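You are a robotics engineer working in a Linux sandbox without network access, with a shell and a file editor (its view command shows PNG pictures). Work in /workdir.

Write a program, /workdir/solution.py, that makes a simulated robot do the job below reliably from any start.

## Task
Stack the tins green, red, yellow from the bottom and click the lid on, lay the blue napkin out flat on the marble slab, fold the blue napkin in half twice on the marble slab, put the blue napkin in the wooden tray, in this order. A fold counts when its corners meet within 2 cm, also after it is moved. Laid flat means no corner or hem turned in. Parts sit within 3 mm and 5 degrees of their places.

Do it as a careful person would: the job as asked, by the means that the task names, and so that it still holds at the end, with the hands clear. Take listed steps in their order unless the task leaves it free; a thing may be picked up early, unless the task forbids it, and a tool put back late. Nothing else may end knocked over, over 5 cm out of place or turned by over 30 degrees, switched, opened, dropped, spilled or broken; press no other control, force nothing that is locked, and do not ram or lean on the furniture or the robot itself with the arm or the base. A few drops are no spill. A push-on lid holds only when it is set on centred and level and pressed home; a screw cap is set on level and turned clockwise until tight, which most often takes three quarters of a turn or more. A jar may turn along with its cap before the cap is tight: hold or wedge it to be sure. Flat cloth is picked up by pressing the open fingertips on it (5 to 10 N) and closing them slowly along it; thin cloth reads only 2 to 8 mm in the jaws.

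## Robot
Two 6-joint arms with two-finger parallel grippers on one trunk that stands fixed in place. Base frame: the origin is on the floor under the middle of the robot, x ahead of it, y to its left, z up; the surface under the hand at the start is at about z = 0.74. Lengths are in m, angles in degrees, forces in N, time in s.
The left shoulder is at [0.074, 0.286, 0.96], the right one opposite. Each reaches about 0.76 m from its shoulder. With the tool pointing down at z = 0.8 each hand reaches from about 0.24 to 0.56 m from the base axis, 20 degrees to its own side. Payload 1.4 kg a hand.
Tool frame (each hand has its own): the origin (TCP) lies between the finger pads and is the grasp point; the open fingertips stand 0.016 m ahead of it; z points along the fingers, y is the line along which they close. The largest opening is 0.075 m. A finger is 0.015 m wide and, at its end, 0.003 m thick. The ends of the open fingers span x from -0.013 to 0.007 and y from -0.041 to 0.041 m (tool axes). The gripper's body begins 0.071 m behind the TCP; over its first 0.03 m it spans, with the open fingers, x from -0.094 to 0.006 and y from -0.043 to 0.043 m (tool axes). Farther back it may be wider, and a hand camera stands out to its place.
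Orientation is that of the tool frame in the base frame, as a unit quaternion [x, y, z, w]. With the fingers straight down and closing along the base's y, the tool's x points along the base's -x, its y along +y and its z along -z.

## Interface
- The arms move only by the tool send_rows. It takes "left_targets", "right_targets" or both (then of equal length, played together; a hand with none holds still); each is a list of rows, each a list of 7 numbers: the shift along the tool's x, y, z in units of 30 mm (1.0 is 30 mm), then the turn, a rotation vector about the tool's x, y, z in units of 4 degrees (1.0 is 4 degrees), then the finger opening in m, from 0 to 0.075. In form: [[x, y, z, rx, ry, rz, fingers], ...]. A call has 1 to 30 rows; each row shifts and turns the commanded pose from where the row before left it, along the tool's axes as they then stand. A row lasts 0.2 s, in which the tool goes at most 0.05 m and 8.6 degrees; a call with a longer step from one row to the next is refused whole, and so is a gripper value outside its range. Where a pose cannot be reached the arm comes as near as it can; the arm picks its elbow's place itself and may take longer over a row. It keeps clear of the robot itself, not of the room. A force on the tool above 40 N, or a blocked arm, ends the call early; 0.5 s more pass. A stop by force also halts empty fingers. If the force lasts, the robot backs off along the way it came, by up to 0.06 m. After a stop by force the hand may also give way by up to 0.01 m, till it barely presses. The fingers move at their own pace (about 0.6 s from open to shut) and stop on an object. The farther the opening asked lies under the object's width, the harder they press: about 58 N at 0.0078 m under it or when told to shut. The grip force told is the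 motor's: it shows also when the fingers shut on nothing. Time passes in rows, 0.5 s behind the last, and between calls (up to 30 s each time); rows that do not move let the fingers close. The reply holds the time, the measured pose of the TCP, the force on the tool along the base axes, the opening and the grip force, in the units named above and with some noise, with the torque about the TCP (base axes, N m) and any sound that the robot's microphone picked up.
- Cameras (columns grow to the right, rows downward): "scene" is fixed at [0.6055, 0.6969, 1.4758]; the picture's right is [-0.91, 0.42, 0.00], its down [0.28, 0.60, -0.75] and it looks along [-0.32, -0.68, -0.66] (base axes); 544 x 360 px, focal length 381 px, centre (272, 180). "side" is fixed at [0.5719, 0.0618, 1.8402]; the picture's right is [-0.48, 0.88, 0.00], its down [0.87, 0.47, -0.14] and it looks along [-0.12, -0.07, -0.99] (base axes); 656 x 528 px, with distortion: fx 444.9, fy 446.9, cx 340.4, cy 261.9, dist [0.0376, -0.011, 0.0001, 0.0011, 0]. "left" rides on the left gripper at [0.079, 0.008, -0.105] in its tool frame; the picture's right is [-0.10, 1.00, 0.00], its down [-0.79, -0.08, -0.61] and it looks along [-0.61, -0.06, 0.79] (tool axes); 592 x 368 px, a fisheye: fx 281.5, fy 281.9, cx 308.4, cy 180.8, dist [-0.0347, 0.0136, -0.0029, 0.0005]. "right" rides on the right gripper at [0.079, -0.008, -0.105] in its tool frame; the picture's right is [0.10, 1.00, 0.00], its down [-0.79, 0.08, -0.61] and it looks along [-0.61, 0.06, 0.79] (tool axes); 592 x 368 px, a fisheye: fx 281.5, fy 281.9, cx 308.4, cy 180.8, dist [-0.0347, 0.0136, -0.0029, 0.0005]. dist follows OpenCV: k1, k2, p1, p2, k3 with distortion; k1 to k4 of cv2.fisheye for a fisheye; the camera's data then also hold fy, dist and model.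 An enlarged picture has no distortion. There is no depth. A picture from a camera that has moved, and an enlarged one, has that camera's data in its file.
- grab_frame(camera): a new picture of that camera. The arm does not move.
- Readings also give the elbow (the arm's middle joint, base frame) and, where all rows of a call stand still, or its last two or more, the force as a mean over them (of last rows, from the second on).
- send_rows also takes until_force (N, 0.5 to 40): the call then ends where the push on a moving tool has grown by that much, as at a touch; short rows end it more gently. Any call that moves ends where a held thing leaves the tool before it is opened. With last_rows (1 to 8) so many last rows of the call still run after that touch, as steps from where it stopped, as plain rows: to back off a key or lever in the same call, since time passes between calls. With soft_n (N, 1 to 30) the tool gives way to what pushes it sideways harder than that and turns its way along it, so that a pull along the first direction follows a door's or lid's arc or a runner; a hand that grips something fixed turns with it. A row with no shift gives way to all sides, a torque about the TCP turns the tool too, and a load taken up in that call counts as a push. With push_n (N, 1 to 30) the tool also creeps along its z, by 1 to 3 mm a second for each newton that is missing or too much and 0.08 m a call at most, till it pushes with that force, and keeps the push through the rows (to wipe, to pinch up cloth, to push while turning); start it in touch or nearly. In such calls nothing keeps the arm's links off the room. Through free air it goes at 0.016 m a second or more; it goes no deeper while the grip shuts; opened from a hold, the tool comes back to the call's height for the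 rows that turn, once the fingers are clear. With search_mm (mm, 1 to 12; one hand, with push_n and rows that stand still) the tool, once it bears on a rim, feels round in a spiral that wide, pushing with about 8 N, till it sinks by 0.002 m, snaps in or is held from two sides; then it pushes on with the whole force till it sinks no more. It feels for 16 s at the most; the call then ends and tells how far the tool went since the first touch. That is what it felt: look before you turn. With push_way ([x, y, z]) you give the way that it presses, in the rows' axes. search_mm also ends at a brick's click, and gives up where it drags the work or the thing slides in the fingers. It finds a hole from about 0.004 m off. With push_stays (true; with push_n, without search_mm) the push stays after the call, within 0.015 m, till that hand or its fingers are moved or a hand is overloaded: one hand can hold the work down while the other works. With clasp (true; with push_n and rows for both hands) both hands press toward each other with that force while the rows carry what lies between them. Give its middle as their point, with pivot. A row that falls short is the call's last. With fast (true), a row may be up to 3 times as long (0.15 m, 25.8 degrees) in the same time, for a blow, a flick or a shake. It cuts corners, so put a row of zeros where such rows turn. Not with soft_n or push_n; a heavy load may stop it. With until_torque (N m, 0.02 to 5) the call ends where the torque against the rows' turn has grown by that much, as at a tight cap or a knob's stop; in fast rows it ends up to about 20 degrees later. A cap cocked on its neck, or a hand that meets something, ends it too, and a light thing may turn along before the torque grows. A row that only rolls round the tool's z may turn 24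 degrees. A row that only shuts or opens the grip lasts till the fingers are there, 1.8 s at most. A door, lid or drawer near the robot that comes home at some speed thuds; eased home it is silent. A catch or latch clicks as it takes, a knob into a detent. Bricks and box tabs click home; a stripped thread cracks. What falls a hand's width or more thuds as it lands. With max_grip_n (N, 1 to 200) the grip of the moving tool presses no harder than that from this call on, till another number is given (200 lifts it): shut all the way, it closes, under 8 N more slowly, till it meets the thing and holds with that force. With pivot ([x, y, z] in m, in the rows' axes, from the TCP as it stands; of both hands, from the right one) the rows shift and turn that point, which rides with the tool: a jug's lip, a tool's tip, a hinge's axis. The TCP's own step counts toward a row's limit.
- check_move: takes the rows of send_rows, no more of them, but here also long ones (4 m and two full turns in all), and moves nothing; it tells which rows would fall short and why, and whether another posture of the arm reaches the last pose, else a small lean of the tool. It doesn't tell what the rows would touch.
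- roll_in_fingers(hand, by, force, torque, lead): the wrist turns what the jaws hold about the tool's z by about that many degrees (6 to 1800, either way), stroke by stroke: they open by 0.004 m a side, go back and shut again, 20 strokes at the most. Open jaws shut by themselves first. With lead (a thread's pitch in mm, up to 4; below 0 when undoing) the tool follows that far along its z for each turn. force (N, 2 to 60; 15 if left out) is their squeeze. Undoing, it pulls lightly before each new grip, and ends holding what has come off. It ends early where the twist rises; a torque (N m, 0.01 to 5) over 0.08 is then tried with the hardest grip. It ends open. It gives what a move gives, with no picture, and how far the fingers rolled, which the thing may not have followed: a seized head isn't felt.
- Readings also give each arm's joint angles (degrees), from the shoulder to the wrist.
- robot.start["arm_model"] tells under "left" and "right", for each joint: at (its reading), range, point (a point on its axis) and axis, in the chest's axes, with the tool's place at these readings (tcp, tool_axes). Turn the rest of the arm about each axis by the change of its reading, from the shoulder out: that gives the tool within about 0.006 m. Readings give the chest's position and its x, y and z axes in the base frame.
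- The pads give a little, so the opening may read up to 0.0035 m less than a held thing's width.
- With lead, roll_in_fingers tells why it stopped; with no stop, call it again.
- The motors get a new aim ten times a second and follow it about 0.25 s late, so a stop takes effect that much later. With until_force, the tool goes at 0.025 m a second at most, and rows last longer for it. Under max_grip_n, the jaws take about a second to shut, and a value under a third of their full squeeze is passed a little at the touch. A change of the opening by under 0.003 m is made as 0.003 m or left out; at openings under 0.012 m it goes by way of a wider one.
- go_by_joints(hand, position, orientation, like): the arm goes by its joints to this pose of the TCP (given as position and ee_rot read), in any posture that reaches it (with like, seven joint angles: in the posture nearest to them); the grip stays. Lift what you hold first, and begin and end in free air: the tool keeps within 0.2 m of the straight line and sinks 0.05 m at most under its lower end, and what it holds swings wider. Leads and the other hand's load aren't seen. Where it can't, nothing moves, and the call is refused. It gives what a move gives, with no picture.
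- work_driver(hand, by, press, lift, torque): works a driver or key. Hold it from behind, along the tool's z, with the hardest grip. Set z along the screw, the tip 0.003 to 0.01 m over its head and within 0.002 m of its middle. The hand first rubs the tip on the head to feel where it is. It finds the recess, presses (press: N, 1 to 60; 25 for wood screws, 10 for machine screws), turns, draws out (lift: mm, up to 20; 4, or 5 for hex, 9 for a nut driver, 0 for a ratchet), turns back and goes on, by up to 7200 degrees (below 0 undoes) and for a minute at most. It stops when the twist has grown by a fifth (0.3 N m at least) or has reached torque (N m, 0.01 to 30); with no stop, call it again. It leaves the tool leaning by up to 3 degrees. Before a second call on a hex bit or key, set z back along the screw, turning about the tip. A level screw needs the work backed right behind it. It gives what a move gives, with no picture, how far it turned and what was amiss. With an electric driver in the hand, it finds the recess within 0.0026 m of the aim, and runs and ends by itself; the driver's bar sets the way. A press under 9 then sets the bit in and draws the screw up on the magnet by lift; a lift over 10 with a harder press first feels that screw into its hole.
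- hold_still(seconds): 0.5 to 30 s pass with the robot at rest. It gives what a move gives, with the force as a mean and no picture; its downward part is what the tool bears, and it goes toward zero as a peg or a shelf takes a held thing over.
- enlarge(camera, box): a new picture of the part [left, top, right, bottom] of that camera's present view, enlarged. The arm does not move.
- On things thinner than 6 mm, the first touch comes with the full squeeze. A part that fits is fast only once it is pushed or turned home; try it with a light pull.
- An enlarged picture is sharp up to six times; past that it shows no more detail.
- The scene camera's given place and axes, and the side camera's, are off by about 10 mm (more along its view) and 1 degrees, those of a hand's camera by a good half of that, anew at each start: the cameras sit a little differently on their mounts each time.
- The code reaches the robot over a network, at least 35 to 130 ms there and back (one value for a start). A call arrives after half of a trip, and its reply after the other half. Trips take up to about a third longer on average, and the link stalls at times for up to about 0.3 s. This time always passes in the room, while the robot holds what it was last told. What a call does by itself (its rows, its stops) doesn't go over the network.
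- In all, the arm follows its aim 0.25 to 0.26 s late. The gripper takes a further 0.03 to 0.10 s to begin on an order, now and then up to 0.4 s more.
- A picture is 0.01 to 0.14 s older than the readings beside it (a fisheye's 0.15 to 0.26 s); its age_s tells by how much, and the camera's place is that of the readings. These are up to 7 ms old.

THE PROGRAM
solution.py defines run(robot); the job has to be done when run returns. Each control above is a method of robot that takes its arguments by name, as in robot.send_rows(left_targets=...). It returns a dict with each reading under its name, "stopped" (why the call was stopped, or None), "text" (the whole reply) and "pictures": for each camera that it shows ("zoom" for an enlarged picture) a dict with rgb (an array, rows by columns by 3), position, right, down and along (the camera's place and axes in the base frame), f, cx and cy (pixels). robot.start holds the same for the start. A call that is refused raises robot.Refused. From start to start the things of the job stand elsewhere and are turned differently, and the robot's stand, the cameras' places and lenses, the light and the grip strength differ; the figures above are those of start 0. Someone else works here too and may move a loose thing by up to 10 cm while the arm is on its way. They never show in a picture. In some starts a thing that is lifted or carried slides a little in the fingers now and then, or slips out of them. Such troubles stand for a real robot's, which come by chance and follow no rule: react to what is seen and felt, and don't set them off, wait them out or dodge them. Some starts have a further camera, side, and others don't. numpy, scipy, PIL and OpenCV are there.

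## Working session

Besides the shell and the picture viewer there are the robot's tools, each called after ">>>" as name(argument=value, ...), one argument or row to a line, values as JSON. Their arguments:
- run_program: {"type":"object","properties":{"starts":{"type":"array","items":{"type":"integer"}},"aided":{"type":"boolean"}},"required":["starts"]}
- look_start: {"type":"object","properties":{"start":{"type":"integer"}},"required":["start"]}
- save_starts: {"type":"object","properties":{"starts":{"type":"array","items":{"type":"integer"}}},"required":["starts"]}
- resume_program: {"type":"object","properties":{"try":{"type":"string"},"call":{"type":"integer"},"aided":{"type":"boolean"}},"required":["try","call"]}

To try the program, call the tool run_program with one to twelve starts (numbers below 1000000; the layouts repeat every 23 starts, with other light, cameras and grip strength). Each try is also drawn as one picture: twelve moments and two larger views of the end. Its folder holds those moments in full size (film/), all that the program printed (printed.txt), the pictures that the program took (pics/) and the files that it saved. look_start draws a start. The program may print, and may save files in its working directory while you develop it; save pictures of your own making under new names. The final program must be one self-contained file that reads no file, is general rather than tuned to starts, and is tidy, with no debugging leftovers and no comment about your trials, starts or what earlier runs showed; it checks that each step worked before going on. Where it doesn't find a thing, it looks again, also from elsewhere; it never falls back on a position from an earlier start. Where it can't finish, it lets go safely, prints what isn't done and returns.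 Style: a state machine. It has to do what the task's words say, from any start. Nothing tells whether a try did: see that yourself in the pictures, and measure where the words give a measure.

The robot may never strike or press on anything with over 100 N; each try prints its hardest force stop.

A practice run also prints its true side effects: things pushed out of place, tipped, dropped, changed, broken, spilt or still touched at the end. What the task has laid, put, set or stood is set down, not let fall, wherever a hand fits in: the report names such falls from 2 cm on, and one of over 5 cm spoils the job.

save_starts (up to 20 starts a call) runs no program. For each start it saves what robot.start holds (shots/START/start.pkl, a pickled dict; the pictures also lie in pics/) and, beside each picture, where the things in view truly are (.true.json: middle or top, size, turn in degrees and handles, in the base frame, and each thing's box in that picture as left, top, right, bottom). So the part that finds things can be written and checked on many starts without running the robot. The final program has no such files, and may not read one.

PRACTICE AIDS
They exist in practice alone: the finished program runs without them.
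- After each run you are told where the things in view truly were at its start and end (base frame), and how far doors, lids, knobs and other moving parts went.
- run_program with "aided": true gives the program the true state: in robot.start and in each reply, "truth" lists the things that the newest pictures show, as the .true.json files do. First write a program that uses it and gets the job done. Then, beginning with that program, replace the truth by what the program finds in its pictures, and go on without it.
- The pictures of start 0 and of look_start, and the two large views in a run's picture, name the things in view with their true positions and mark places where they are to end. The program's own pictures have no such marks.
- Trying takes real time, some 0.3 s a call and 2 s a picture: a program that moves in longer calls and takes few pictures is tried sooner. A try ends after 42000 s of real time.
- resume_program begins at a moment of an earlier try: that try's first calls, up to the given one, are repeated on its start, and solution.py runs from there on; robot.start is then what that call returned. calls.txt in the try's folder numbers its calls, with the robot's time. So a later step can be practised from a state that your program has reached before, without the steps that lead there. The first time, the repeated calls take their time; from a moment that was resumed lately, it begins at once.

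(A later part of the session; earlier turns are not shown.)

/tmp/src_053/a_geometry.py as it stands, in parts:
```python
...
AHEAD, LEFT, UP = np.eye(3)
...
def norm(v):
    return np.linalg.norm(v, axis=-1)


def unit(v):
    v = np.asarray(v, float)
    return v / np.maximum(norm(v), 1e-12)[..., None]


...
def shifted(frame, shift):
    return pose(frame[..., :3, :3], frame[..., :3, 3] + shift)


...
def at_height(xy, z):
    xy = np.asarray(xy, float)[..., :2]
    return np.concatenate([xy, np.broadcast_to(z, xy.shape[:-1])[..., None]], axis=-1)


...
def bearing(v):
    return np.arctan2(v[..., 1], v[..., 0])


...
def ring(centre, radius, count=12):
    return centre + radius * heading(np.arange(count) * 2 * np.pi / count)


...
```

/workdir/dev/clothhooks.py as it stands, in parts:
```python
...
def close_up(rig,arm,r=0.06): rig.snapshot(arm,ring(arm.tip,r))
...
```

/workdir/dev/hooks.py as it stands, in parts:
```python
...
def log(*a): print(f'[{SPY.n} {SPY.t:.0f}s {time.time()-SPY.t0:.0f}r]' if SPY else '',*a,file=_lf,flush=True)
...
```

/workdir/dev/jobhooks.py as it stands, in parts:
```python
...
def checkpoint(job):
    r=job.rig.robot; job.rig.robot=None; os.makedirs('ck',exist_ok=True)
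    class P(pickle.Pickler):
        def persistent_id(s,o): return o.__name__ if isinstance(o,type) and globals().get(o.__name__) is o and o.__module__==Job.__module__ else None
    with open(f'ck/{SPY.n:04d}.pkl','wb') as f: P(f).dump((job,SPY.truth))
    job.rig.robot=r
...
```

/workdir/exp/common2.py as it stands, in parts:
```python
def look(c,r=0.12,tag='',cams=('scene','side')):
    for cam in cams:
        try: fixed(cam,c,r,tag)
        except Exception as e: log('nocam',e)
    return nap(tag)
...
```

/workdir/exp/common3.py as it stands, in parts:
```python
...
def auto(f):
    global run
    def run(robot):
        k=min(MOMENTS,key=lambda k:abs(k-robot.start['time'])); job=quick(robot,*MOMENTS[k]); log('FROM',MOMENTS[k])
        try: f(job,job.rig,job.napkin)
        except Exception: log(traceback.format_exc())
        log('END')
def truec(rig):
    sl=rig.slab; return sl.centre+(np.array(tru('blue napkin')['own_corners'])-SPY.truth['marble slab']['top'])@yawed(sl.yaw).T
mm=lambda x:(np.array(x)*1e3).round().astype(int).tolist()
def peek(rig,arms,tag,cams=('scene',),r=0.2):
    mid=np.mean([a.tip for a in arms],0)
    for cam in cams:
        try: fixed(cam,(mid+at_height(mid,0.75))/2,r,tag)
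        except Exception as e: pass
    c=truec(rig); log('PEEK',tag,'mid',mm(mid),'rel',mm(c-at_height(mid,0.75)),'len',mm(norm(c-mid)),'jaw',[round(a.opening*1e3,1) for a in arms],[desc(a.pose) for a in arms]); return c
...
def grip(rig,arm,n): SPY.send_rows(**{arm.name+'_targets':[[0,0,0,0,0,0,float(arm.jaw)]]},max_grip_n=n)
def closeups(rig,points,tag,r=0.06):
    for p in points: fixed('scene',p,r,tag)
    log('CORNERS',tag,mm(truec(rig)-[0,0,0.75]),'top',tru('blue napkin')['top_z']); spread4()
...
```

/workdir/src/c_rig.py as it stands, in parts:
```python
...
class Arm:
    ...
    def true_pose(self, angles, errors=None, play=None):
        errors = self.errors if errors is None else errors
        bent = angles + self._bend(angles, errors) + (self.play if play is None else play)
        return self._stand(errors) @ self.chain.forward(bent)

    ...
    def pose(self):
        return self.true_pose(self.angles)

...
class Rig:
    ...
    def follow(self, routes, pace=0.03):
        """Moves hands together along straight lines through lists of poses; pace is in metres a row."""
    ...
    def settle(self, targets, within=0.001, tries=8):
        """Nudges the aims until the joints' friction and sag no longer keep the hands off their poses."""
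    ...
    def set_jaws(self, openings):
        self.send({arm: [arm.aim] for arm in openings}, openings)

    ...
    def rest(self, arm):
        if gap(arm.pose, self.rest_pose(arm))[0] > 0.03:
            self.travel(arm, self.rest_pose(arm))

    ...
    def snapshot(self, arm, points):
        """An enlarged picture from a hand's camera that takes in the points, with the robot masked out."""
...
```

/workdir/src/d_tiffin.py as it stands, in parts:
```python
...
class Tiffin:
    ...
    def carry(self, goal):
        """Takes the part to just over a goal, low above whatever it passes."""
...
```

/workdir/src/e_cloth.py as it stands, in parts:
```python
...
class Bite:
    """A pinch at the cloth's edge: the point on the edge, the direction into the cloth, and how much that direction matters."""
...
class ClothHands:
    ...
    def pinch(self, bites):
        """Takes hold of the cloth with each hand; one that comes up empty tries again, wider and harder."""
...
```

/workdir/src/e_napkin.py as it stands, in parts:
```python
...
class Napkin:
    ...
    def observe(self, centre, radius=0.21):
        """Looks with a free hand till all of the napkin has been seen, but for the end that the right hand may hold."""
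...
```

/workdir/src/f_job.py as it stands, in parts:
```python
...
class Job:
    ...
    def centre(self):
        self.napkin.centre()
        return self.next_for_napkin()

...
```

```bash
cd /workdir && cat exp/common2.py exp/common3.py exp/f2.py exp/full.py dev/x.sh
```

```text
def look(c,r=0.12,tag='',cams=('scene','side')):
    for cam in cams:
        try: fixed(cam,c,r,tag)
        except Exception as e: log('nocam',e)
    return nap(tag)
def spread4():
    c=np.array(tru('blue napkin')['own_corners']); d=cdist(c,c); log('SPREAD4',(d[np.triu_indices(4,1)]*1e3).round().tolist())
def rub(rig,strokes,force,opening=0.0,yaw=None,after=None):
    """strokes: arm -> points"""
    P={}
    for arm,pts in strokes.items():
        pts=np.array(pts)
        rolls,tilts=np.radians(combinations(np.arange(-105,106,15),np.arange(-40,41,10)))
        yaws=arm.outward(pts[0])+rolls
        poses=hand_pose(pts[:,None]+0.006*UP+0*rolls[:,None],yaws,tilts)
        costs=sum(rig.strain(arm,shifted(poses[[0,-1]],l*UP),max(opening,0.01),other_balls=NO_ARM if len(strokes)>1 else None).sum(0) for l in (0,0.035))+tilts**2+(0.3*rolls**2 if yaw is None else 3*wrap(yaws-yaw,np.pi)**2)
        P[arm]=poses[:,costs.argmin()]; log('rub',arm.name,costs.min(),desc(P[arm][0]))
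    for arm,p in P.items(): rig.travel(arm,shifted(p[0],0.035*UP),opening)
    rig.follow({a:[p[0]] for a,p in P.items()},0.015); rig.settle({a:p[0] for a,p in P.items()},0.0015,2)
    rig.press({a:-force*UP for a in P},3)
    T={}
    for arm,p in P.items():
        an=arm.solve(p)[0]; tr=an+arm.chain.torques(an,p[:,:3,3],-force*UP)/JOINT_STIFFNESS; T[arm]=tr[1:]-tr[0]+arm.aim
    t0={a:a.tip for a in P}; nap('pressed')
    rig.send(T); log('moved',{a.name:((a.tip-t0[a])*1e3).round().tolist() for a in P})
    if after: after()
    rig.follow({a:[shifted(a.pose,0.002*UP),shifted(a.pose,0.035*UP)] for a in P},0.015)
def fold2(job,rig,hands):
    n=job.napkin
    nr,fr,fl,nl=corners=n.cloth.corners(); c=corners.mean(0)
    along=unit(nl+fl-nr-fr); arm=rig.left; rig.rest(rig.right)
    b=Bite(c+0.02*AHEAD-0.026*along,along,30.0,0.062)
    hands.pinch({arm:b})
    end=rig.slab.centre+0.1*LEFT; onward=LEFT
    top = end - 0.19 * onward + 0.14 * UP
    way = np.array([top, *drape(top - 0.025 * UP, end + 0.018 * UP, 1.6)])
    hands.carry({arm:[arm.tip+0.14*UP,*way]},np.pi/2-bearing(along),0.9,0.015)
    hands.release([arm])
    n.observe(end-0.04*onward,0.15); job.folds=1; job.next_for_napkin(); checkpoint(job)
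    look(end-0.04*onward,0.12,'released'); spread4()
def trace(pic=True):
    def fo(rig,routes,pace=0.03):
        if traceback.extract_stack()[-2].name!='carry': return _follow(rig,routes,pace)
        a=list(routes)[0]
        for i in range(-1,len(routes[a])):
            if i>=0: _follow(rig,{b:q[i:i+1] for b,q in routes.items()},pace)
            look(a.tip-0.04*LEFT,0.11,str(i),('scene',)); c=np.array(tru('blue napkin')['own_corners'])
            log('   hand',(a.tip*1e3).round(),desc(a.pose),'x',a.pose[:3,0].round(2),'rel',((c-c.mean(0))*1e3).round().astype(int).tolist())
    Rig.follow=fo
MOMENTS={}
def moment(run,ck,call):
    for l in open(f'/workdir/runs/{run}/calls.txt'):
        if l.split()[0]==str(call): MOMENTS[float(l.split()[1])]=(run,ck,call)
for _m in [('051_start12',439,439),('051_start3',482,482),('051_start18',547,547),('051_start5',497,497),('051_start8',670,670),
           ('051_start12',462,464),('051_start3',502,504),('051_start18',570,572),('051_start8',693,695)]: moment(*_m)
def auto(f):
    global run
    def run(robot):
        k=min(MOMENTS,key=lambda k:abs(k-robot.start['time'])); job=quick(robot,*MOMENTS[k]); log('FROM',MOMENTS[k])
        try: f(job,job.rig,job.napkin)
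        except Exception: log(traceback.format_exc())
        log('END')
def truec(rig):
    sl=rig.slab; return sl.centre+(np.array(tru('blue napkin')['own_corners'])-SPY.truth['marble slab']['top'])@yawed(sl.yaw).T
mm=lambda x:(np.array(x)*1e3).round().astype(int).tolist()
def peek(rig,arms,tag,cams=('scene',),r=0.2):
    mid=np.mean([a.tip for a in arms],0)
    for cam in cams:
        try: fixed(cam,(mid+at_height(mid,0.75))/2,r,tag)
        except Exception as e: pass
    c=truec(rig); log('PEEK',tag,'mid',mm(mid),'rel',mm(c-at_height(mid,0.75)),'len',mm(norm(c-mid)),'jaw',[round(a.opening*1e3,1) for a in arms],[desc(a.pose) for a in arms]); return c
def watch(own=True,every=0):
    pinch,release=ClothHands.pinch,ClothHands.release
    def on(): return any(f.name in('fold','put_away') for f in traceback.extract_stack())
    def pn(h,bites,*a):
        if not on(): return pinch(h,bites,*a)
        c=truec(h.rig); mid=np.mean([b.middle for b in bites.values()],0); log('PEEK before mid',mm(mid),'rel',mm(c-mid))
        pinch(h,bites,*a); peek(h.rig,list(bites),'pinched')
        if own:
            for a in bites: h.rig.snapshot(a,at_height(a.tip+0.19*np.array([[1],[-1]])*a.pose[:3,1]+0.08*np.array([[[1]],[[-1]]])*a.pose[:3,0],0.75).reshape(-1,3))
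    def rl(h,arms):
        if not on(): return release(h,arms)
        arms=list(arms); peek(h.rig,arms,'landed',r=0.14); release(h,arms); peek(h.rig,arms,'released',r=0.14); spread4()
    def fo(rig,routes,pace=0.03):
        if traceback.extract_stack()[-2].name!='carry' or not on(): return _follow(rig,routes,pace)
        n=len(list(routes.values())[0]); step=every or n
        for i in range(0,n,step):
            _follow(rig,{b:q[i:i+step] for b,q in routes.items()},pace); peek(rig,list(routes),f'way{i}',r=0.15)
    ClothHands.pinch,ClothHands.release,Rig.follow=pn,rl,fo
MOMENTS.clear()
moment('054_start15',286,286); moment('054_start15',321,321); moment('054_start15',334,334)
def grip(rig,arm,n): SPY.send_rows(**{arm.name+'_targets':[[0,0,0,0,0,0,float(arm.jaw)]]},max_grip_n=n)
def closeups(rig,points,tag,r=0.06):
    for p in points: fixed('scene',p,r,tag)
    log('CORNERS',tag,mm(truec(rig)-[0,0,0.75]),'top',tru('blue napkin')['top_z']); spread4()
def unroll(rig,bases,onward,reach=0.045,lean=0.35,force=4):
    """bases: arm -> level pose (tips on the cloth) at the anchor"""
    s=np.linspace(0,1,12); op=s*reach; T={}; P={}
    for a,b in bases.items():
        R=turn((lean*(1-s**1.5))[:,None]*np.cross(onward,UP))
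        P[a]=pose(R@b[:3,:3],b[:3,3]+op[:,None]/2*(R@onward))
    rig.set_jaws(dict.fromkeys(bases,0.0))
    over={a:shifted(p[0],0.006*UP) for a,p in P.items()}
    rig.follow({a:[shifted(p,0.035*UP-0.02*onward),shifted(p,0.004*UP-0.012*onward),p] for a,p in over.items()},0.015); rig.settle(over,0.0012,3)
    rig.press({a:-force*UP for a in P},3)
    for a,p in P.items():
        an=a.solve(p)[0]; tr=an+a.chain.torques(an,p[:,:3,3],-force*UP)/JOINT_STIFFNESS; T[a]=tr[1:]-tr[0]+a.aim
    rig.send(T,dict.fromkeys(T,op[1:])); rig.press({a:-6*UP for a in P},2)
    for a in P: close_up(rig,a,0.07)
    rig.follow({a:[shifted(p[-1],0.008*UP),shifted(p[-1],0.05*UP)] for a,p in P.items()},0.015)
def f(job,rig,n):
    h=n.hands; look(rig.slab.centre,0.2,'start',('scene',)); c=truec(rig); c=at_height(c[np.argsort(bearing(c-c.mean(0)))],0.75); nr,fr,fl,nl=c
    al=unit(nl-nr); on=np.cross(al,UP); al2=unit(fl-fr); on2=np.cross(al2,UP); d=0.028; ins=0.028
    grip(rig,rig.left,3)
    bites={rig.left:Bite(nl-ins*al,on,20),rig.right:Bite(nr+ins*al,on,20)}
    goals={rig.left:fl-ins*al2,rig.right:fr+ins*al2}
    h.pinch(bites); peek(rig,list(bites),'pinched')
    ways={}
    for a in bites:
        s,e=level(a.tip)+0.75*UP,goals[a]-(d+0.006)*on2
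        ways[a]=[s+(e-s)*u+z*UP for u,z in((0.03,0.03),(0.22,0.08),(0.5,0.1),(0.78,0.08),(0.96,0.035),(1,0.014))]
    h.carry(ways,0.0,0.3,0.015); peek(rig,list(bites),'landed')
    for a in bites: close_up(rig,a,0.07)
    rig.set_jaws(dict.fromkeys(bites,0.05)); h.holders=[]
    for a in bites: close_up(rig,a,0.07)
    rig.follow({a:[shifted(a.pose,0.04*UP)] for a in bites},0.015)
    for a in bites: rig.snapshot(a,ring(goals[a],0.07))
    closeups(rig,goals.values(),'released'); checkpoint(job)
    P,cost=h.plan_pinches({a:Bite.astride(goals[a]-0.05*on2,on2,0.02) for a in bites}); log('cost',cost)
    unroll(rig,{a:shifted(p,0.002*UP) for a,p in P.items()},on2,0.04)
    for a in bites: rig.snapshot(a,ring(goals[a],0.07))
    closeups(rig,goals.values(),'unrolled')
    n.observe(rig.slab.centre,0.2); checkpoint(job)
auto(f)
SMOOTH=0
def main(job):
    watch(False,4)
    while job.state!='done' and job.visits[job.state]<12:
        if job.state=='smooth' and job.smoothings>=SMOOTH: job.state='fold_once'
        s=job.state; job.visits[s]+=1; job.step()
        if s in('fold_once','turn_strip','fold_twice','put_away'):
            look(job.napkin.cloth.centre,0.14,s,('scene',)); spread4()
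            if job.folds is None or s=='put_away' and job.state!='find_napkin': break
LIMIT=1500
#!/bin/bash
cd /workdir; dev/mkexp.sh src/*.py dev/hooks.py dev/jobhooks.py dev/clothhooks.py "$@"
```

```bash
cd /workdir && cat dev/hooks.py dev/jobhooks.py dev/clothhooks.py dev/v.py dev/n.py dev/logs.sh dev/lib.py dev/ed.py
```

```text
# ================================================================ DEV HOOKS
import pickle, time, os, traceback, copy
np.set_printoptions(precision=4, suppress=True, linewidth=180)
_lf = open('log.txt', 'a') if '/runs/' in os.getcwd() else None
class Spy:
    def __init__(s, robot, n=0):
        s._r=robot; s.n=n; s.start=robot.start; s.Refused=robot.Refused; s.truth={}; s.t=robot.start.get('time',0); s.see(robot.start); s.t0=time.time(); print(time.strftime('%H:%M:%S'),file=_lf)
    def see(s,r):
        for t in r.get('truth') or []: s.truth[t['name']]=t
        s.t=r.get('time',s.t); s.last=r
    def __getattr__(s, name):
        f=getattr(s._r,name)
        def call(**k):
            s.n+=1; r=f(**k); s.see(r)
            extra=[l for l in r['text'].splitlines() if not l.startswith(('time','left_','right_','chest','taken')) and 'f, cx' not in l and 'joints allow' not in l]
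            if extra or r['stopped']: log('  REPLY',name,r['stopped'],extra,r.get('left_joint angles'),r.get('right_joint angles'))
            return r
        return call
SPY=None; SHOTS=[]
def log(*a): print(f'[{SPY.n} {SPY.t:.0f}s {time.time()-SPY.t0:.0f}r]' if SPY else '',*a,file=_lf,flush=True)
def keep(view,tag='',**k):
    v=copy.copy(view); v.rgb=view.rgb.clip(0,255).astype(np.uint8)
    os.makedirs('v',exist_ok=True); pickle.dump(dict(view=v.__dict__,tag=tag,n=SPY.n,truth=copy.deepcopy(SPY.truth),**k),open(f'v/{SPY.n:04d}.pkl','wb'))
def _wrap(cls,name,after):
    f=getattr(cls,name)
    def g(self,*a,**k):
        r=f(self,*a,**k); after(self,r,*a,**k); return r
    setattr(cls,name,g)
_keep=lambda rig,v,arm,*a,**k: keep(v,arm.name,hand=arm.pose,opening=arm.opening,slab=rig.slab.__dict__)
_wrap(Rig,'snapshot',_keep); _wrap(Rig,'look',_keep)
_FIX={}
def fixed(cam,c,r,tag=''):
    if cam not in _FIX: _FIX[cam]=View(SPY.grab_frame(camera=cam)['pictures'][cam])
    v=_FIX[cam]; px=v.project(np.array(c)+r*np.r_[np.eye(3),-np.eye(3)])
    box=np.clip(np.r_[px.min(0),px.max(0)],0,np.r_[v.size,v.size]).round().astype(int).tolist()
    try: keep(View(SPY.enlarge(camera=cam,box=box)['pictures']['zoom']),cam+' '+str(tag))
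    except SPY.Refused as e: log('refused',e)
def tru(n): return [t for k,t in SPY.truth.items() if n in k][0]
def rel(a,b):
    try: return ((np.array(tru(a)['centre'])-tru(b)['centre'])*1e3).round(1),tru(a)['tilt']
    except Exception: return ''
def _cg(t,v): h=t.held; log('  grip',t.load,(t.grip[:3,3]*1e3).round(1),'tilt',np.degrees(h[:2,2]).round(1),'open',t.carrier.opening)
_wrap(Tiffin,'check_grip',_cg)
_wrap(Tiffin,'plan',lambda t,r,n:log('PLAN',n,r[0].name,r[2]))
_wrap(Tiffin,'aim_at_stack',lambda t,r:log('  aimed',rel(t.load,t.stack[-1]),((t.held[:3,3]-t.places[t.stack[-1]])*1e3).round(1)))
_wrap(Tiffin,'refind',lambda t,r,a,n:log('  refind',n,r[:3,3],np.degrees(r[:2,2]).round(1)))
Job.note=lambda j,e:log('SETBACK',j.state,repr(e),[f.name for f in traceback.extract_tb(e.__traceback__) if f.name!='g'][1:])
def checkpoint(job):
    r=job.rig.robot; job.rig.robot=None; os.makedirs('ck',exist_ok=True)
    class P(pickle.Pickler):
        def persistent_id(s,o): return o.__name__ if isinstance(o,type) and globals().get(o.__name__) is o and o.__module__==Job.__module__ else None
    with open(f'ck/{SPY.n:04d}.pkl','wb') as f: P(f).dump((job,SPY.truth))
    job.rig.robot=r
def restore(robot,run,n):
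    global SPY
    class U(pickle.Unpickler):
        def persistent_load(s,name): return globals()[name]
    job,truth=U(open(f'/workdir/runs/{run}/ck/{n:04d}.pkl','rb')).load()
    SPY=job.rig.robot=Spy(robot,n); SPY.truth={**truth,**SPY.truth}
    return job
_wrap(Job,'step',lambda j,r:(log('STATE ->',j.state),checkpoint(j)))
RESUME=None
def main(job): job.run()
def run(robot):
    global SPY
    if RESUME: job=restore(robot,*RESUME)
    else: SPY=Spy(robot); job=Job(SPY)
    try: main(job)
    except Exception: log(traceback.format_exc())
    log('END')
def quick(robot,run,n,base=0):
    job=restore(robot,run,n); SPY.n=base
    job.__dict__.setdefault('scrapes',0); job.__dict__.setdefault('smoothings',0)
    for a in job.rig.arms: a.read(robot.start); a.aim=a.angles; a.jaw=a.opening if a.opening>0.008 else 0.0
    return job
def nap(tag=''):
    t=tru('blue napkin'); c=np.array(t['own_corners']); log('NAP',tag,(c*1e3).round().astype(int).tolist(),'open',t['lies_open'],'top',t['top_z'],'jaws',[round(SPY.last[h+'_opening']*1e3,1) for h in HANDS if h+'_opening' in SPY.last]); return c
def desc(p): return f"yaw {np.degrees(bearing(-(turn_onto(p[:3, 2], -UP) @ p[:3, 0]))):.0f} z {p[:3,2].round(2)}"
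def close_up(rig,arm,r=0.06): rig.snapshot(arm,ring(arm.tip,r))
def script(f,*ck):
    global run
    def run(robot):
        job=quick(robot,*ck)
        try: f(job,job.rig,ClothHands(job.rig))
        except Exception: log(traceback.format_exc())
        log('END')
_wrap(ClothHands,'rub',lambda h,r,p,w,f:log('  drawn',w[[0,-1]],f,[(a.name,a.opening,((a.tip-q[:3,3])*1e3).round().tolist()) for a,q in p.items()]))
LASTN={}
def _ci(c,r,plan,views): LASTN['views']=list(views)
_wrap(Cloth,'__init__',_ci)
def _dump():
    os.makedirs('n',exist_ok=True); pickle.dump(LASTN['d'],open(f"n/{LASTN['d']['n']:04d}.pkl",'wb'))
def _obs(n,r,centre,*a):
    c=n.cloth; im=np.zeros(c.plan.points.shape,np.uint8)
    for v in LASTN['views'][::-1]:
        s=v.shows(c.plan.points); im[s]=v.sample(c.plan.points).clip(0,255)[s]
    t=SPY.truth.get('blue napkin'); sl=n.rig.slab; tc=None
    if t: tc=sl.centre+(np.array(t['own_corners'])-SPY.truth['marble slab']['top'])@yawed(sl.yaw).T
    who=[f.name for f in traceback.extract_stack() if f.name not in('g','_obs')][-1]
    LASTN['d']=dict(n=SPY.n,who=who,im=cv2.imencode('.png',im)[1],centre=c.plan.points.mean((0,1)),c=c.centre,outline=c.outline,hem=c.near_hem(),true=tc,open=t and t['lies_open'],bites=[],slab=sl.__dict__); _dump()
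    log('  seen',who,len(LASTN['views']),'share',round(c.share,2),'hem',norm(np.diff(c.near_hem(),axis=0)).round(3),'open',t and t['lies_open'])
_wrap(Napkin,'observe',_obs)
_pinch=ClothHands.pinch
def _pn(h,bites,*a):
    if 'd' in LASTN: LASTN['d']['bites']+=[(b.edge,b.inward) for b in bites.values()]; _dump()
    _pinch(h,bites,*a)
ClothHands.pinch=_pn
FILM=False
_follow=Rig.follow
def _fo(rig,routes,pace=0.03):
    r=np.array(list(routes.values())[0])
    if FILM and traceback.extract_stack()[-2].name=='carry' and r[:,2,3].max()>1.0:
        j=r[:,2,3].argmax()+1; _follow(rig,{a:q[:j] for a,q in routes.items()},pace)
        fixed('scene',np.mean([a.tip for a in routes],0)-0.16*UP,0.21,'hang'); routes={a:q[j:] for a,q in routes.items()}
    _follow(rig,routes,pace)
Rig.follow=_fo
Cloth.__getstate__=lambda c:{**c.__dict__,'views':[]}
Plan.__getstate__=lambda p:{**p.__dict__,'points':p.points.astype(np.float32)}
def _shape(j,r,*a):
    c=j.napkin.cloth
    try:
        co=c.corners(); sides=np.roll(co,-1,0)-co; m=lambda x:(np.array(x)*1e3).round().astype(int).tolist()
        s=['sides',m(norm(sides)),'cg',m(c.gaps(co)),'eg',m(c.gaps((co+np.linspace(0.1,.9,12)[:,None,None]*sides).reshape(-1,3)).max())]
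        if 'blue napkin' in SPY.truth: tc=np.array(tru('blue napkin')['own_corners']); s+=['true',m(norm(np.roll(tc,-1,0)-tc)),m(norm(tc[:2]-tc[2:])),tru('blue napkin')['lies_open']]
        log('  SHAPE',j.state,'->',r,*s)
        if j.folds and 'blue napkin' in SPY.truth: nap()
    except Exception as e: log('  SHAPE',e)
_wrap(Job,'next_for_napkin',_shape)
_wrap(Cloth,'creases',lambda c,r,v:log('  ridges',[[*((q[0]-c.centre)[:2]*1e3).round().astype(int).tolist(),round(q[2]*1e3)] for q in r],'top',SPY.truth.get('blue napkin',{}).get('top_z')))
LIMIT=2400
def _lim(j,r):
    if time.time()-SPY.t0>LIMIT and j.folds is None: raise TimeoutError('dev limit')
_wrap(Job,'step',_lim)
#!/usr/bin/env python3
# v.py run lo hi [cols size tagfilter]
from lib import *
a=sys.argv[1:]
os.system("rm -f /workdir/view/v.png"); vs=views(a[0],int(a[1]),int(a[2])); cols=int(a[3]) if len(a)>3 else 4; sz=int(a[4]) if len(a)>4 else 400
if len(a)>5: vs=[d for d in vs if any(t in d['tag'] for t in a[5].split(','))]
print(len(vs)); save('v',montage([label(u8(d['v'].rgb),f"{d['n']} {d['tag']}") for d in vs],cols,sz,sz))
#!/usr/bin/env python3
# n.py RUNGLOB cols size [who filter] [lo hi]
import sys,os; sys.path.insert(0,"/workdir/dev"); os.system("rm -f /workdir/view/v.png")
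from lib import *
def recs(run):
    for r in sorted(sum([glob.glob(f'/workdir/runs/{a}')+glob.glob(f'/workdir/runs/{a}_*') for a in run.split(',')],[])):
        for f in sorted(glob.glob(r+'/n/*.pkl')):
            d=pickle.load(open(f,'rb')); d['name']=os.path.basename(r).replace('_start','/'); yield d
def draw(d,size,R=0.23):
    im=cv2.imdecode(d['im'],1); o=d['outline']; c=(o.min(0)+o.max(0))/2; k=size/(2*R); h=(len(im)-1)/2000
    px=lambda p:tuple(((np.array(p)-c)[:2]*k+size/2).round().astype(int).tolist())
    M=np.array([[k/1000,0,(d['centre'][0]-h-c[0])*k+size/2],[0,k/1000,(d['centre'][1]-h-c[1])*k+size/2]])
    im=cv2.warpAffine(cv2.GaussianBlur(im,(0,0),max(0.3,350/k)),M,(size,size))
    if d['true'] is not None:
        for i,p in enumerate(d['true']): cv2.circle(im,px(p),4,[(255,0,0),(255,255,0),(0,255,0),(255,0,255)][i],2)
    for e,i in d['bites']: cv2.line(im,px(e-0.01*i),px(e+0.028*i),(255,60,0),3)
    cv2.line(im,px(d['hem'][0]-0.008*AHEAD),px(d['hem'][1]-0.008*AHEAD),(0,255,0),1)
    for j,t in enumerate([f"{d['name']} {d['n']}",f"{d['who']} {d['open']}"]):
        for col,w in (((0,0,0),3),((255,255,255),1)): cv2.putText(im,t,(2,[11,size-4][j]),0,0.42,col,w,cv2.LINE_AA)
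    return im
if __name__=='__main__':
    a=sys.argv[1:]; ds=[d for d in recs(a[0]) if (len(a)<4 or any(t in d['who'] for t in a[3].split(','))) and (len(a)<6 or int(a[4])<=d['n']<=int(a[5]))]
    print(len(ds)); save('v',montage([draw(d,int(a[2]),float(os.environ.get('R',0.23))) for d in ds],int(a[1])))
#!/bin/bash
# logs.sh RUN [grep pattern] [width]
for d in /workdir/runs/$1*; do echo "== $(basename $d)"; grep -v "^    \|^$\|Traceback" $d/log.txt | grep -E "${2:-.}" | sed "s/np.float64//g" | cut -c1-${3:-170}; done
import sys,glob,pickle,os
sys.path.insert(0,'/workdir/dev')
from mont import *
for _f in sorted(glob.glob('/workdir/src/*.py')): exec(compile(open(_f).read(),_f,'exec'))
np.set_printoptions(precision=4, suppress=True, linewidth=180)
def lv(f):
    d=pickle.load(open(f,'rb')); v=View.__new__(View); v.__dict__=d['view']; v.rgb=v.rgb.astype(np.float32); d['v']=v; v.__dict__.setdefault('glare',225)
    if 'slab' in d: d['slab']=Square(**d['slab'])
    return d
def rundir(r): return sorted(glob.glob(f'/workdir/runs/{r}')+glob.glob(f'/workdir/runs/{r}_*'))[0]
def views(r,lo=0,hi=99999): return [lv(f) for f in sorted(glob.glob(rundir(r)+'/v/*.pkl')) if lo<=int(os.path.basename(f)[:4])<=hi]
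def u8(a): return np.ascontiguousarray(np.clip(a,0,255).astype(np.uint8))
def ck(run,n=None):
    class U(pickle.Unpickler):
        def persistent_load(s,name): return globals()[name]
    fs=sorted(glob.glob(rundir(run)+'/ck/*.pkl'))
    return U(open(fs[-1] if n is None else f'{rundir(run)}/ck/{n:04d}.pkl','rb')).load()
import json
def things(s): 
    T={}
    for f in glob.glob(f'/workdir/shots/{s}/pics/*.true.json'): T.update({t['name']:t for t in json.load(open(f))['things']})
    return T
class FakeRobot:
    def __init__(s,n): s.start=load(n)
def fake(n):
    rig=Rig(FakeRobot(n)); T=things(n); rig.slab=Square(np.array(T['marble slab']['top']),0.0,SLAB_SIDE)
    g=np.array(T['green tiffin tin']['centre']); rig.posts['lid']=(at_height(g,0.871),0.045); rig.posts['knob']=(at_height(g,0.888),0.013)
    return rig,T
def ed(f,*pairs):
    f=f if f[0]=='/' else '/workdir/'+f; s=open(f).read()
    for a,b in zip(pairs[::2],pairs[1::2]):
        assert s.count(a)==1,(s.count(a),a)
        s=s.replace(a,b)
    open(f,'w').write(s)
```

```bash
cd /workdir && cat src/d_tiffin.py; ls runs | tail -20; cat runs/055*/printed.txt | cut -c1-250
```

```text
# ---------------------------------------------------------------- handling the tiffin

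PARTS = ("green", "red", "yellow", "lid")


class Tiffin:
    """The tins and the lid: where they are, how far the stack has got, and how they are moved."""

    def __init__(self, rig):
        self.rig = rig
        self.places = {}
        self.stack = [PARTS[0]]
        self.carrier, self.load, self.grip, self.origin = None, None, None, None

    @property
    def next(self):
        return (*PARTS, None)[len(self.stack)]

    @staticmethod
    def own_height(name):
        return LID_HEIGHT if name == "lid" else RIM_HEIGHT

    def resting(self, name, spot):
        """Where a part's rim is if the part, or the stack that it tops, stands at a spot."""
        tiers = self.stack.index(name) if name in self.stack else 0
        return self.rig.on_surface(spot) + (self.own_height(name) + tiers * TIN_PITCH) * UP

    def seat(self, name):
        """Where the rim of the next part belongs."""
        return self.places[self.stack[-1]] + (LID_PITCH if name == "lid" else TIN_PITCH) * UP

    def record(self, name, place):
        self.places[name] = place
        self.rig.posts[name] = (place + 0.004 * UP, LID_RADIUS)
        if name == "lid":
            self.rig.posts["knob"] = (place + KNOB_HEIGHT * UP, 0.013)

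    def forget(self, name):
        self.places.pop(name, None)
        for post in (name, "knob") if name == "lid" else (name,):
            self.rig.posts.pop(post, None)

    # ------------------------------------------------------------ finding

    def spot(self, view, name, around):
        """Looks for a part in a view and records where it is."""
        guesses = [self.resting(name, place) for place in part_candidates(view, name, self.resting(name, around))]
        if name == self.next and self.stack[-1] in self.places:
            guesses.insert(0, self.seat(name))
        fits = [fit_part(view, name, pose(np.eye(3), guess), 0.016, (0.002, 0.02)) for guess in guesses]
        fits = [(rim, found) for rim, found in fits if found > 0.4 and is_part(view, name, rim)]
        if fits:
            self.record(name, max(fits, key=lambda fit: fit[1])[0][:3, 3])
        return bool(fits)

    def survey(self):
        """Finds the top of the stack and the loose parts: where they were last seen, then all round the slab."""
        rig, missing = self.rig, list(PARTS[len(self.stack) - 1:])
        zones = [(name, self.places[name]) for name in missing if name in self.places]
        zones += [(None, rig.slab.centre + [x, y, 0]) for x, far in ((-0.1, 0.3), (-0.05, 0.15), (-0.1, 0.42), (0.03, 0.33))
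                  for y in (far, -far)]
        for sought, zone in zones:
            if missing and sought in missing + [None]:
                arm = rig.nearer(zone)
                rig.rest(rig.other(arm))
                view = rig.go_look(arm, disc(zone, 0.19), steepness=0.8)
                missing = [name for name in missing if not self.spot(view, name, zone)]
                if self.next not in missing and self.stack[-1] in missing and self.is_on_stack(self.next):
                    missing.remove(self.stack[-1])
        if missing:
            raise Setback("not in sight: " + ", ".join(missing))

    def is_on_stack(self, name):
        return self.stack[-1] in self.places and norm(self.places[name] - self.seat(name)) < 0.025

    def refind(self, arm, name):
        """Measures a part from close by, where it is expected; returns the frame of its rim."""
        view = self.rig.look(arm, ring(self.places[name], 0.075))
        rim, found = fit_part(view, name, pose(np.eye(3), self.places[name]), 0.02, (0.004, 0.06))
        if found < 0.35 or not is_part(view, name, rim):
            raise Setback(f"the {name} part is not where it was")
        self.record(name, rim[:3, 3])
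        return rim

    # ------------------------------------------------------------ planning

    def holds(self, arm, name, grip, place, opening=0.04):
        """Hand poses all round a part's axis that hold it at a place, and their costs."""
        yaws = np.radians(np.arange(-100, 101, 10))
        poses = pose(yawed(arm.outward(place) + yaws), place) @ inverse(grip)
        own = [post for post, (top, _) in self.rig.posts.items() if post == name or norm(level(top - place)) < 0.03]
        costs = sum(self.rig.strain(arm, shifted(poses, lift * UP), opening, own) for lift in (0, 0.045))
        return poses, costs + 0.3 * yaws ** 2

    def best_hold(self, arm, name, grip, place):
        poses, costs = self.holds(arm, name, grip, place)
        return poses[costs.argmin()], costs.min()

    def best_grip(self, arm, name, start, goal):
        """The part's pose in the hand that suits both ends of a way best, and its cost."""
        bites = [[0, 0, KNOB_HEIGHT - 0.012]] if name == "lid" else [[0, side * RIM_RADIUS, -0.014] for side in (-1, 1)]
        options = []
        for bite, tilt in itertools.product(bites, np.radians([-20, -10, 0, 10, 20, 30])):
            grip = shifted(inverse(hand_pose(bite, 0.0, tilt)), [-0.003, 0, 0])
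            cost = sum(self.best_hold(arm, name, grip, place)[1] for place in (start, goal))
            options.append((grip, cost + 2 * (tilt - 0.17) ** 2))
        return min(options, key=lambda option: option[1])

    def plan(self, name):
        """The arm, grip and goal for a part's next trip: onto the stack, or to where the other arm can take over."""
        rig, start, seat = self.rig, self.places[name], self.seat(name)
        builder = rig.nearer(seat)
        for arm in rig.arms:
            rig.rest(arm)
        grip, cost = self.best_grip(builder, name, start, seat)
        trips = [(cost - 1.5, builder, grip, seat)]
        if cost > 1.5:
            helper = rig.other(builder)
            spots = [self.resting(name, spot) for spot in Plan([0.35, 0, 0], 0.12, 0.02).points.reshape(-1, 3)]
            spots += list(Plan(self.resting(name, rig.slab.centre), 0.12, 0.04).points.reshape(-1, 3))
            spots = [spot for spot in spots if rig.slab.beyond(spot) < -0.06 and self.is_free(name, spot, 0.12)]
            for spot in sorted(spots, key=lambda spot: max(arm.distance(spot) for arm in rig.arms))[:12:4]:
                grip, cost = self.best_grip(helper, name, start, spot)
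                trips.append((cost + self.best_grip(builder, name, spot, seat)[1], helper, grip, spot))
        cost, *trip = min(trips, key=lambda trip: trip[0])
        if np.isinf(cost):
            raise Setback(f"the {name} part is out of reach")
        return trip

    def is_free(self, name, spot, room):
        return all(norm(level(spot - place)) > room for other, place in self.places.items() if other != name)

    # ------------------------------------------------------------ moving a part

    def pick_up(self, arm, name, grip):
        rig = self.rig
        hold = self.best_hold(arm, name, grip, self.places[name])[0]
        rig.travel(arm, shifted(hold, 0.06 * UP), 0.046 if name == "lid" else 0.03)
        for lift in (0.04, 0.025):
            rig.go(arm, shifted(hold, lift * UP))
            hold = shifted(hold, self.refind(arm, name)[:3, 3] - (hold @ grip)[:3, 3])
        rig.go(arm, hold, 0.012)
        rig.settle({arm: hold}, 0.0012)
        rig.set_jaws({arm: 0.0})
        self.carrier, self.load, self.grip, self.origin = arm, name, grip, self.places[name]
        self.forget(name)
        rig.go(arm, shifted(hold, 0.018 * UP), 0.008)
        self.check_grip()

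    def check_grip(self):
        """Measures how the carried part sits in the hand; returns the view."""
        arm, name = self.carrier, self.load
        view = self.rig.look(arm, ring(self.held[:3, 3], 0.07))
        rim, found = fit_part(view, name, self.held, 0.012, (0.004, 0.12))
        for guess in (rim, self.held):
            if found < 0.35:
                rim, found = fit_part(view, name, guess, 0.02, (0.008, 0.25))
        if found < 0.35 or gap(rim, self.held)[0] > 0.015:
            raise Setback(f"the {name} part does not sit in the hand")
        self.grip = inverse(arm.pose) @ rim
        return view

    @property
    def held(self):
        return self.carrier.pose @ self.grip

    def hand_for(self, place, yaw=None):
        """The hand pose that holds the carried part level at a place."""
        return pose(yawed(bearing(self.held[:3, 0]) if yaw is None else yaw), place) @ inverse(self.grip)

    def carry(self, goal):
        """Takes the part to just over a goal, low above whatever it passes."""
        rig, arm, name = self.rig, self.carrier, self.load
        ends = np.array([self.held[:3, 3], goal])
        way = arm.chain.foot + np.linspace(*arm.distance(ends), 25)[:, None] * heading(np.linspace(*arm.outward(ends), 25))
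        floor = np.where(rig.slab.beyond(way) < 0.06, rig.slab.centre[2], rig.table)
        for top, radius in (post for other, post in rig.posts.items() if other != "mast"):
            floor = np.where(norm(level(way - top)) < radius + 0.06, np.maximum(floor, top[2]), floor)
        way[:, 2] = (floor - 1.5 * norm(level(way[:, None] - way))).max(1) + self.own_height(name) + 0.016
        options = self.hand_for(way[:, None], bearing(self.held[:3, 0]) + np.radians(np.arange(-180, 180, 3)))
        route, cost = rig.cheapest_route(arm, options, 0.1 * rig.strain(arm, options, arm.opening), arm.pose)
        if np.isinf(cost):
            raise Setback(f"no free way for the {name} part")
        rig.follow({arm: route}, 0.025)

    def aim_at_stack(self):
        """Brings the carried part over the stack's top, both seen in the same pictures."""
        rig, arm, base = self.rig, self.carrier, self.stack[-1]
        for doubt in (0.015, 0.005):
            rig.settle({arm: self.hand_for(self.seat(self.load) + 0.022 * UP)}, 0.0015)
            rim, found = fit_part(self.check_grip(), base, pose(np.eye(3), self.places[base]), doubt, (0.001, 0.003))
            if found < 0.16:
                raise Setback("the stack is not where it was")
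            self.record(base, rim[:3, 3])

    def lower(self, goal):
        """Lowers the carried part, level and in small checked steps, till it rests at the goal."""
        rig, arm, yaw = self.rig, self.carrier, bearing(self.held[:3, 0])
        rig.settle({arm: self.hand_for(goal + 0.011 * UP, yaw)}, 0.001, 3)
        self.check_grip()
        for lift, tries in ((0.009, 5), (0.006, 3), (0.003, 2), (-0.002, 1)):
            rig.settle({arm: self.hand_for(goal + lift * UP, yaw)}, 0.0008, tries)

    def press_home(self):
        """Presses the part onto the stack: a tin lightly, the lid till it snaps in."""
        rig, arm = self.rig, self.carrier
        relaxed = arm.aim
        rig.press({arm: -4 * UP})
        for _ in range(10):
            if self.load == "lid" and not self.has_snapped() and norm(arm.force) < 33:
                rig.press({arm: -4 * UP})
        rig.swing({arm: relaxed}, 0.015)

    def has_snapped(self):
        return "snap" in self.rig.sounds or "click" in self.rig.sounds

    def let_go(self):
        rig, arm = self.rig, self.carrier
        self.carrier = None
        rig.set_jaws({arm: arm.opening + 0.024})
        rig.go(arm, shifted(arm.pose, 0.04 * UP), 0.012)

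    def put_back(self):
        """Sets a part that is still in the hand down where it came from, or else where it is."""
        if self.carrier is None:
            return
        try:
            if self.carrier.opening > 0.0015:
                try:
                    if norm(level(self.held[:3, 3] - self.origin)) > 0.02:
                        self.carry(self.origin)
                except Setback:
                    self.origin = self.resting(self.load, self.held[:3, 3])
                self.rig.go(self.carrier, self.hand_for(self.origin), 0.008)
        finally:
            self.record(self.load, self.held[:3, 3])
            self.let_go()

    def move_next(self):
        """Takes the next part one trip further, and counts it to the stack if it is then seated there."""
        name = self.next
        arm, grip, goal = self.plan(name)
        onto_stack = np.allclose(goal, self.seat(name))
        if onto_stack and not self.is_on_stack(name):
            self.check_stack(arm)
        self.pick_up(arm, name, grip)
        self.carry(self.seat(name) if onto_stack else goal)
        if onto_stack:
            self.aim_at_stack()
            goal, self.rig.sounds = self.seat(name), ""
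        self.lower(goal)
        if onto_stack:
            self.press_home()
        self.record(name, goal)
        if name == "lid" and onto_stack and self.has_snapped():
            self.stack.append(name)
        self.let_go()
        rim = self.refind(arm, name)
        if name != "lid" and onto_stack and norm(rim[:2, 2]) < 0.04 and rim[2, 3] < goal[2] + 0.004:
            self.stack.append(name)

    def check_stack(self, arm):
        """Measures the stack's top from close by."""
        base = self.stack[-1]
        grip = inverse(hand_pose(0.04 * UP, 0.0, 0.2))
        self.rig.travel(arm, self.best_hold(arm, base, grip, self.places[base])[0])
        self.refind(arm, base)
046_start7
047_start7
048_start7
049_start7
050_start7
051_start12
051_start18
051_start3
051_start5
051_start8
051_start9
052_start12
053_start3
054_start14
054_start15
054_start16
054_start19
054_start7
054_start9
055_start15
```

```bash
cd /workdir/dev && python3 n.py 054_start15 3 520 "" 270 345; cat ../runs/055_start15/log.txt | cut -c1-260
```

```text
3
21:28:43
[286 381s 0r] FROM ('054_start15', 286, 286)
[288 381s 1r] NAP start [[241, 439, 751], [554, 449, 751], [568, 149, 751], [262, 126, 751]] open 0.96 top 0.759 jaws []
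[301 411s 58r]   drawn [0.038 0.   ] 9 [('left', 0.0018, [-3.0, -2.0, 3.0]), ('right', 0.0018, [2.0, 1.0, 3.0])]
[302 411s 58r] PEEK pinched mid [261, 290, 755] rel [[-12, 142, 12], [278, 162, 1], [295, -141, 1], [2, -148, 17]] len [142, 322, 327, 149] jaw [1.8, 1.8] ['yaw 94 z [-0.03  0.39 -0.92]', 'yaw 94 z [-0.02  0.3  -0.95]']
[305 418s 92r] PEEK landed mid [526, 301, 768] rel [[-1, 140, 24], [12, 151, 1], [35, -151, 1], [-12, -147, 19]] len [140, 152, 156, 148] jaw [1.8, 1.8] ['yaw 86 z [-0.04  0.41 -0.91]', 'yaw 102 z [ 0.47  0.46 -0.75]']
[321 429s 124r] CORNERS released [[554, 436, 1], [537, 453, 1], [558, 149, 1], [555, 144, 12]] top 0.768
[321 429s 124r] SPREAD4 [24.0, 287.0, 292.0, 305.0, 310.0, 12.0]
[321 429s 124r] cost 9.554570367866969
[333 445s 171r] Traceback (most recent call last):
  File "solution.py", line 2209, in run
    try: f(job,job.rig,job.napkin)
         ~^^^^^^^^^^^^^^^^^^^^^^^^
  File "solution.py", line 2279, in f
    unroll(rig,{a:shifted(p,0.002*UP) for a,p in P.items()},on2,0.04)
    ~~~~~~^^^^^^^^^^^^^^^^^^^^^^^^^^^^^^^^^^^^^^^^^^^^^^^^^^^^^^^^^^^
  File "solution.py", line 2259, in unroll
    rig.follow({a:[shifted(p[-1],0.008*UP),shifted(p[-1],0.05*UP)] for a,p in P.items()},0.015)
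    ~~~~~~~~~~^^^^^^^^^^^^^^^^^^^^^^^^^^^^^^^^^^^^^^^^^^^^^^^^^^^^^^^^^^^^^^^^^^^^^^^^^^^^^^^^^
  File "solution.py", line 2131, in _fo
    _follow(rig,routes,pace)
    ~~~~~~~^^^^^^^^^^^^^^^^^
  File "solution.py", line 881, in follow
    raise Setback(f"the {arm.name} arm cannot follow its way")
<run_path>.Setback: the right arm cannot follow its way

[333 445s 171r] END
```

View /workdir/view/v.png

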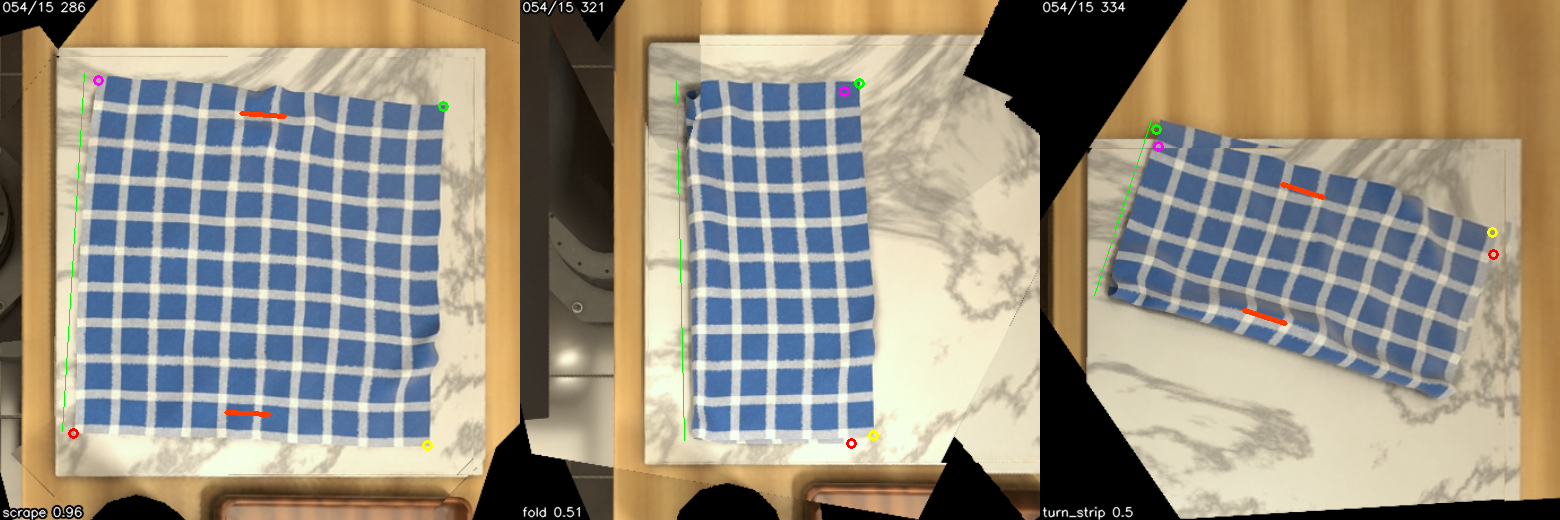

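```bash
cd /workdir && cp -r src /tmp/src_055 && cat > exp/common4.py <<'EOF'
def ordered(rig):
    c=truec(rig); return np.argsort(bearing(c-c.mean(0)))
def arc(s,e,pts): return [at_height(s+(e-s)*u,0.75+z) for u,z in pts]
def land(rig,h,goals,on,tag,d=0.028,lean=0.0,twist=0.0,zl=0.012):
    arms=list(goals)
    ways={a:arc(a.tip,goals[a]-d*on,((0.5,0.075),(0.9,0.032),(1,zl))) for a in arms}
    h.carry(ways,twist,lean,0.015)
    rig.settle({a:pose(a.true_pose(a.aim)[:3,:3],ways[a][-1]) for a in arms},0.0015,3); peek(rig,arms,tag+' landed',r=0.18 if len(arms)>1 else 0.12)
    log('TIPS',[mm(a.tip-goals[a]) for a in arms])
    for a in arms: close_up(rig,a,0.07)
    rig.set_jaws(dict.fromkeys(arms,0.06)); h.holders=[]
    rig.follow({a:[shifted(a.pose,0.04*UP)] for a in arms},0.015)
    for a in arms: rig.snapshot(a,ring(goals[a],0.08))
    closeups(rig,goals.values(),tag+' released',0.06 if len(arms)>1 else 0.1)
def fold_a(job,rig,n,d=0.028,ins=0.028,xc=0.33):
    h=n.hands; o=ordered(rig); nr,fr,fl,nl=at_height(truec(rig)[o],0.75); log('order',o)
    al=unit(nl-nr); on=np.cross(al,UP)
    for a in rig.arms: grip(rig,a,3)
    bites={rig.left:Bite(nl-ins*al,on,20,d),rig.right:Bite(nr+ins*al,on,20,d)}
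    h.pinch(bites); peek(rig,list(bites),'pinched',())
    half=(norm(nl-nr)/2-ins)*LEFT; apex=np.array([xc,rig.slab.centre[1]-np.clip(rig.slab.centre[1],-0.015,0.015),0.85])
    h.carry({a:[a.tip+0.03*UP,apex+s*half] for a,s in zip(rig.arms,(1,-1))},-bearing(on),0,0.015); peek(rig,list(bites),'apex')
    nr,fr,fl,nl=at_height(truec(rig)[o],0.75); al=unit(fl-fr); on=np.cross(al,UP)
    for a,c in zip(rig.arms,(fl,fr)): rig.look(a,ring(c,0.09))
    m=(fl+fr)/2; hl=norm(half)
    land(rig,h,{rig.left:m+hl*al,rig.right:m-hl*al},on,'A',d,twist=bearing(on))
    n.observe(m-0.08*on,0.19); checkpoint(job); return o
def fold_b(job,rig,n,o,ins=0.06,d=0.028):
    h=n.hands; nr,fr,fl,nl=at_height(truec(rig)[o],0.75); L,R=(nl+fl)/2,(nr+fr)/2; on=unit(R-L); back=np.cross(on,UP); a=rig.left; rig.rest(rig.right)
    h.pinch({a:Bite(L+ins*back,on,20,d)}); peek(rig,[a],'pinched',r=0.1); close_up(rig,a,0.09)
    h.carry({a:arc(a.tip,R+ins*back-d*on,((0.08,0.03),(0.27,0.075),(0.5,0.105)))},0,0,0.015); peek(rig,[a],'apex',r=0.15)
    nr,fr,fl,nl=at_height(truec(rig)[o],0.75); R=(nr+fr)/2; rig.look(a,ring(R+0.07*back,0.11))
    land(rig,h,{a:R+ins*back},on,'B',d,zl=0.016)
    n.observe(R+0.08*(back-on),0.14); checkpoint(job)
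EOF
cat > exp/f3.py <<'EOF'
def f(job,rig,n):
    o=fold_a(job,rig,n); fold_b(job,rig,n,o)
auto(f)
EOF
dev/x.sh exp/common2.py exp/common3.py exp/common4.py exp/f3.py && python3 -c "import solution"
```

```text
(no output)
```

>>> resume_program(
  try="054_start15",
  call=286,
  aided=true,
)

```text
start 15: the program ran to its end; ended at 422 s after 14 calls; force stops 0; side effects: lunch napkin is still touched; picture: runs/056_start15/film.png
truly, at the start (base frame, m): green tiffin tin middle [0.295, 0.54, 0.763], turned -90.0 degrees; red tiffin tin middle [0.307, 0.056, 0.763], turned -113.0 degrees; yellow tiffin tin middle [0.277, 0.66, 0.763], turned 119.0 degrees; tiffin lid middle [0.272, -0.083, 0.754], turned 131.0 degrees; blue napkin middle [0.556, 0.024, 0.76], its own corners [[0.559, 0.053, 0.741], [0.631, -0.002, 0.742], [0.59, 0.061, 0.778], [0.464, 0.024, 0.741]], 21% lying open; marble slab top [0.41, 0.29, 0.75], turned -90.0 degrees; lunch tray top [0.468, 0.6, 0.745], turned -89.0 degrees; wooden tray middle [0.468, 0.6, 0.751], turned -89.0 degrees
truly, at the end (base frame, m): green tiffin tin middle [0.295, 0.54, 0.763], turned -90.0 degrees; red tiffin tin middle [0.295, 0.541, 0.803], turned -43.0 degrees; yellow tiffin tin middle [0.295, 0.542, 0.843], turned 121.0 degrees; tiffin lid middle [0.295, 0.542, 0.874], turned -148.0 degrees; blue napkin middle [0.394, 0.286, 0.752], its own corners [[0.225, 0.427, 0.751], [0.541, 0.449, 0.751], [0.558, 0.146, 0.751], [0.257, 0.149, 0.761]], 94% lying open; marble slab top [0.41, 0.29, 0.75], turned -90.0 degrees; lunch tray top [0.468, 0.6, 0.745], turned -89.0 degrees; wooden tray middle [0.468, 0.6, 0.751], turned -89.0 degrees
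```

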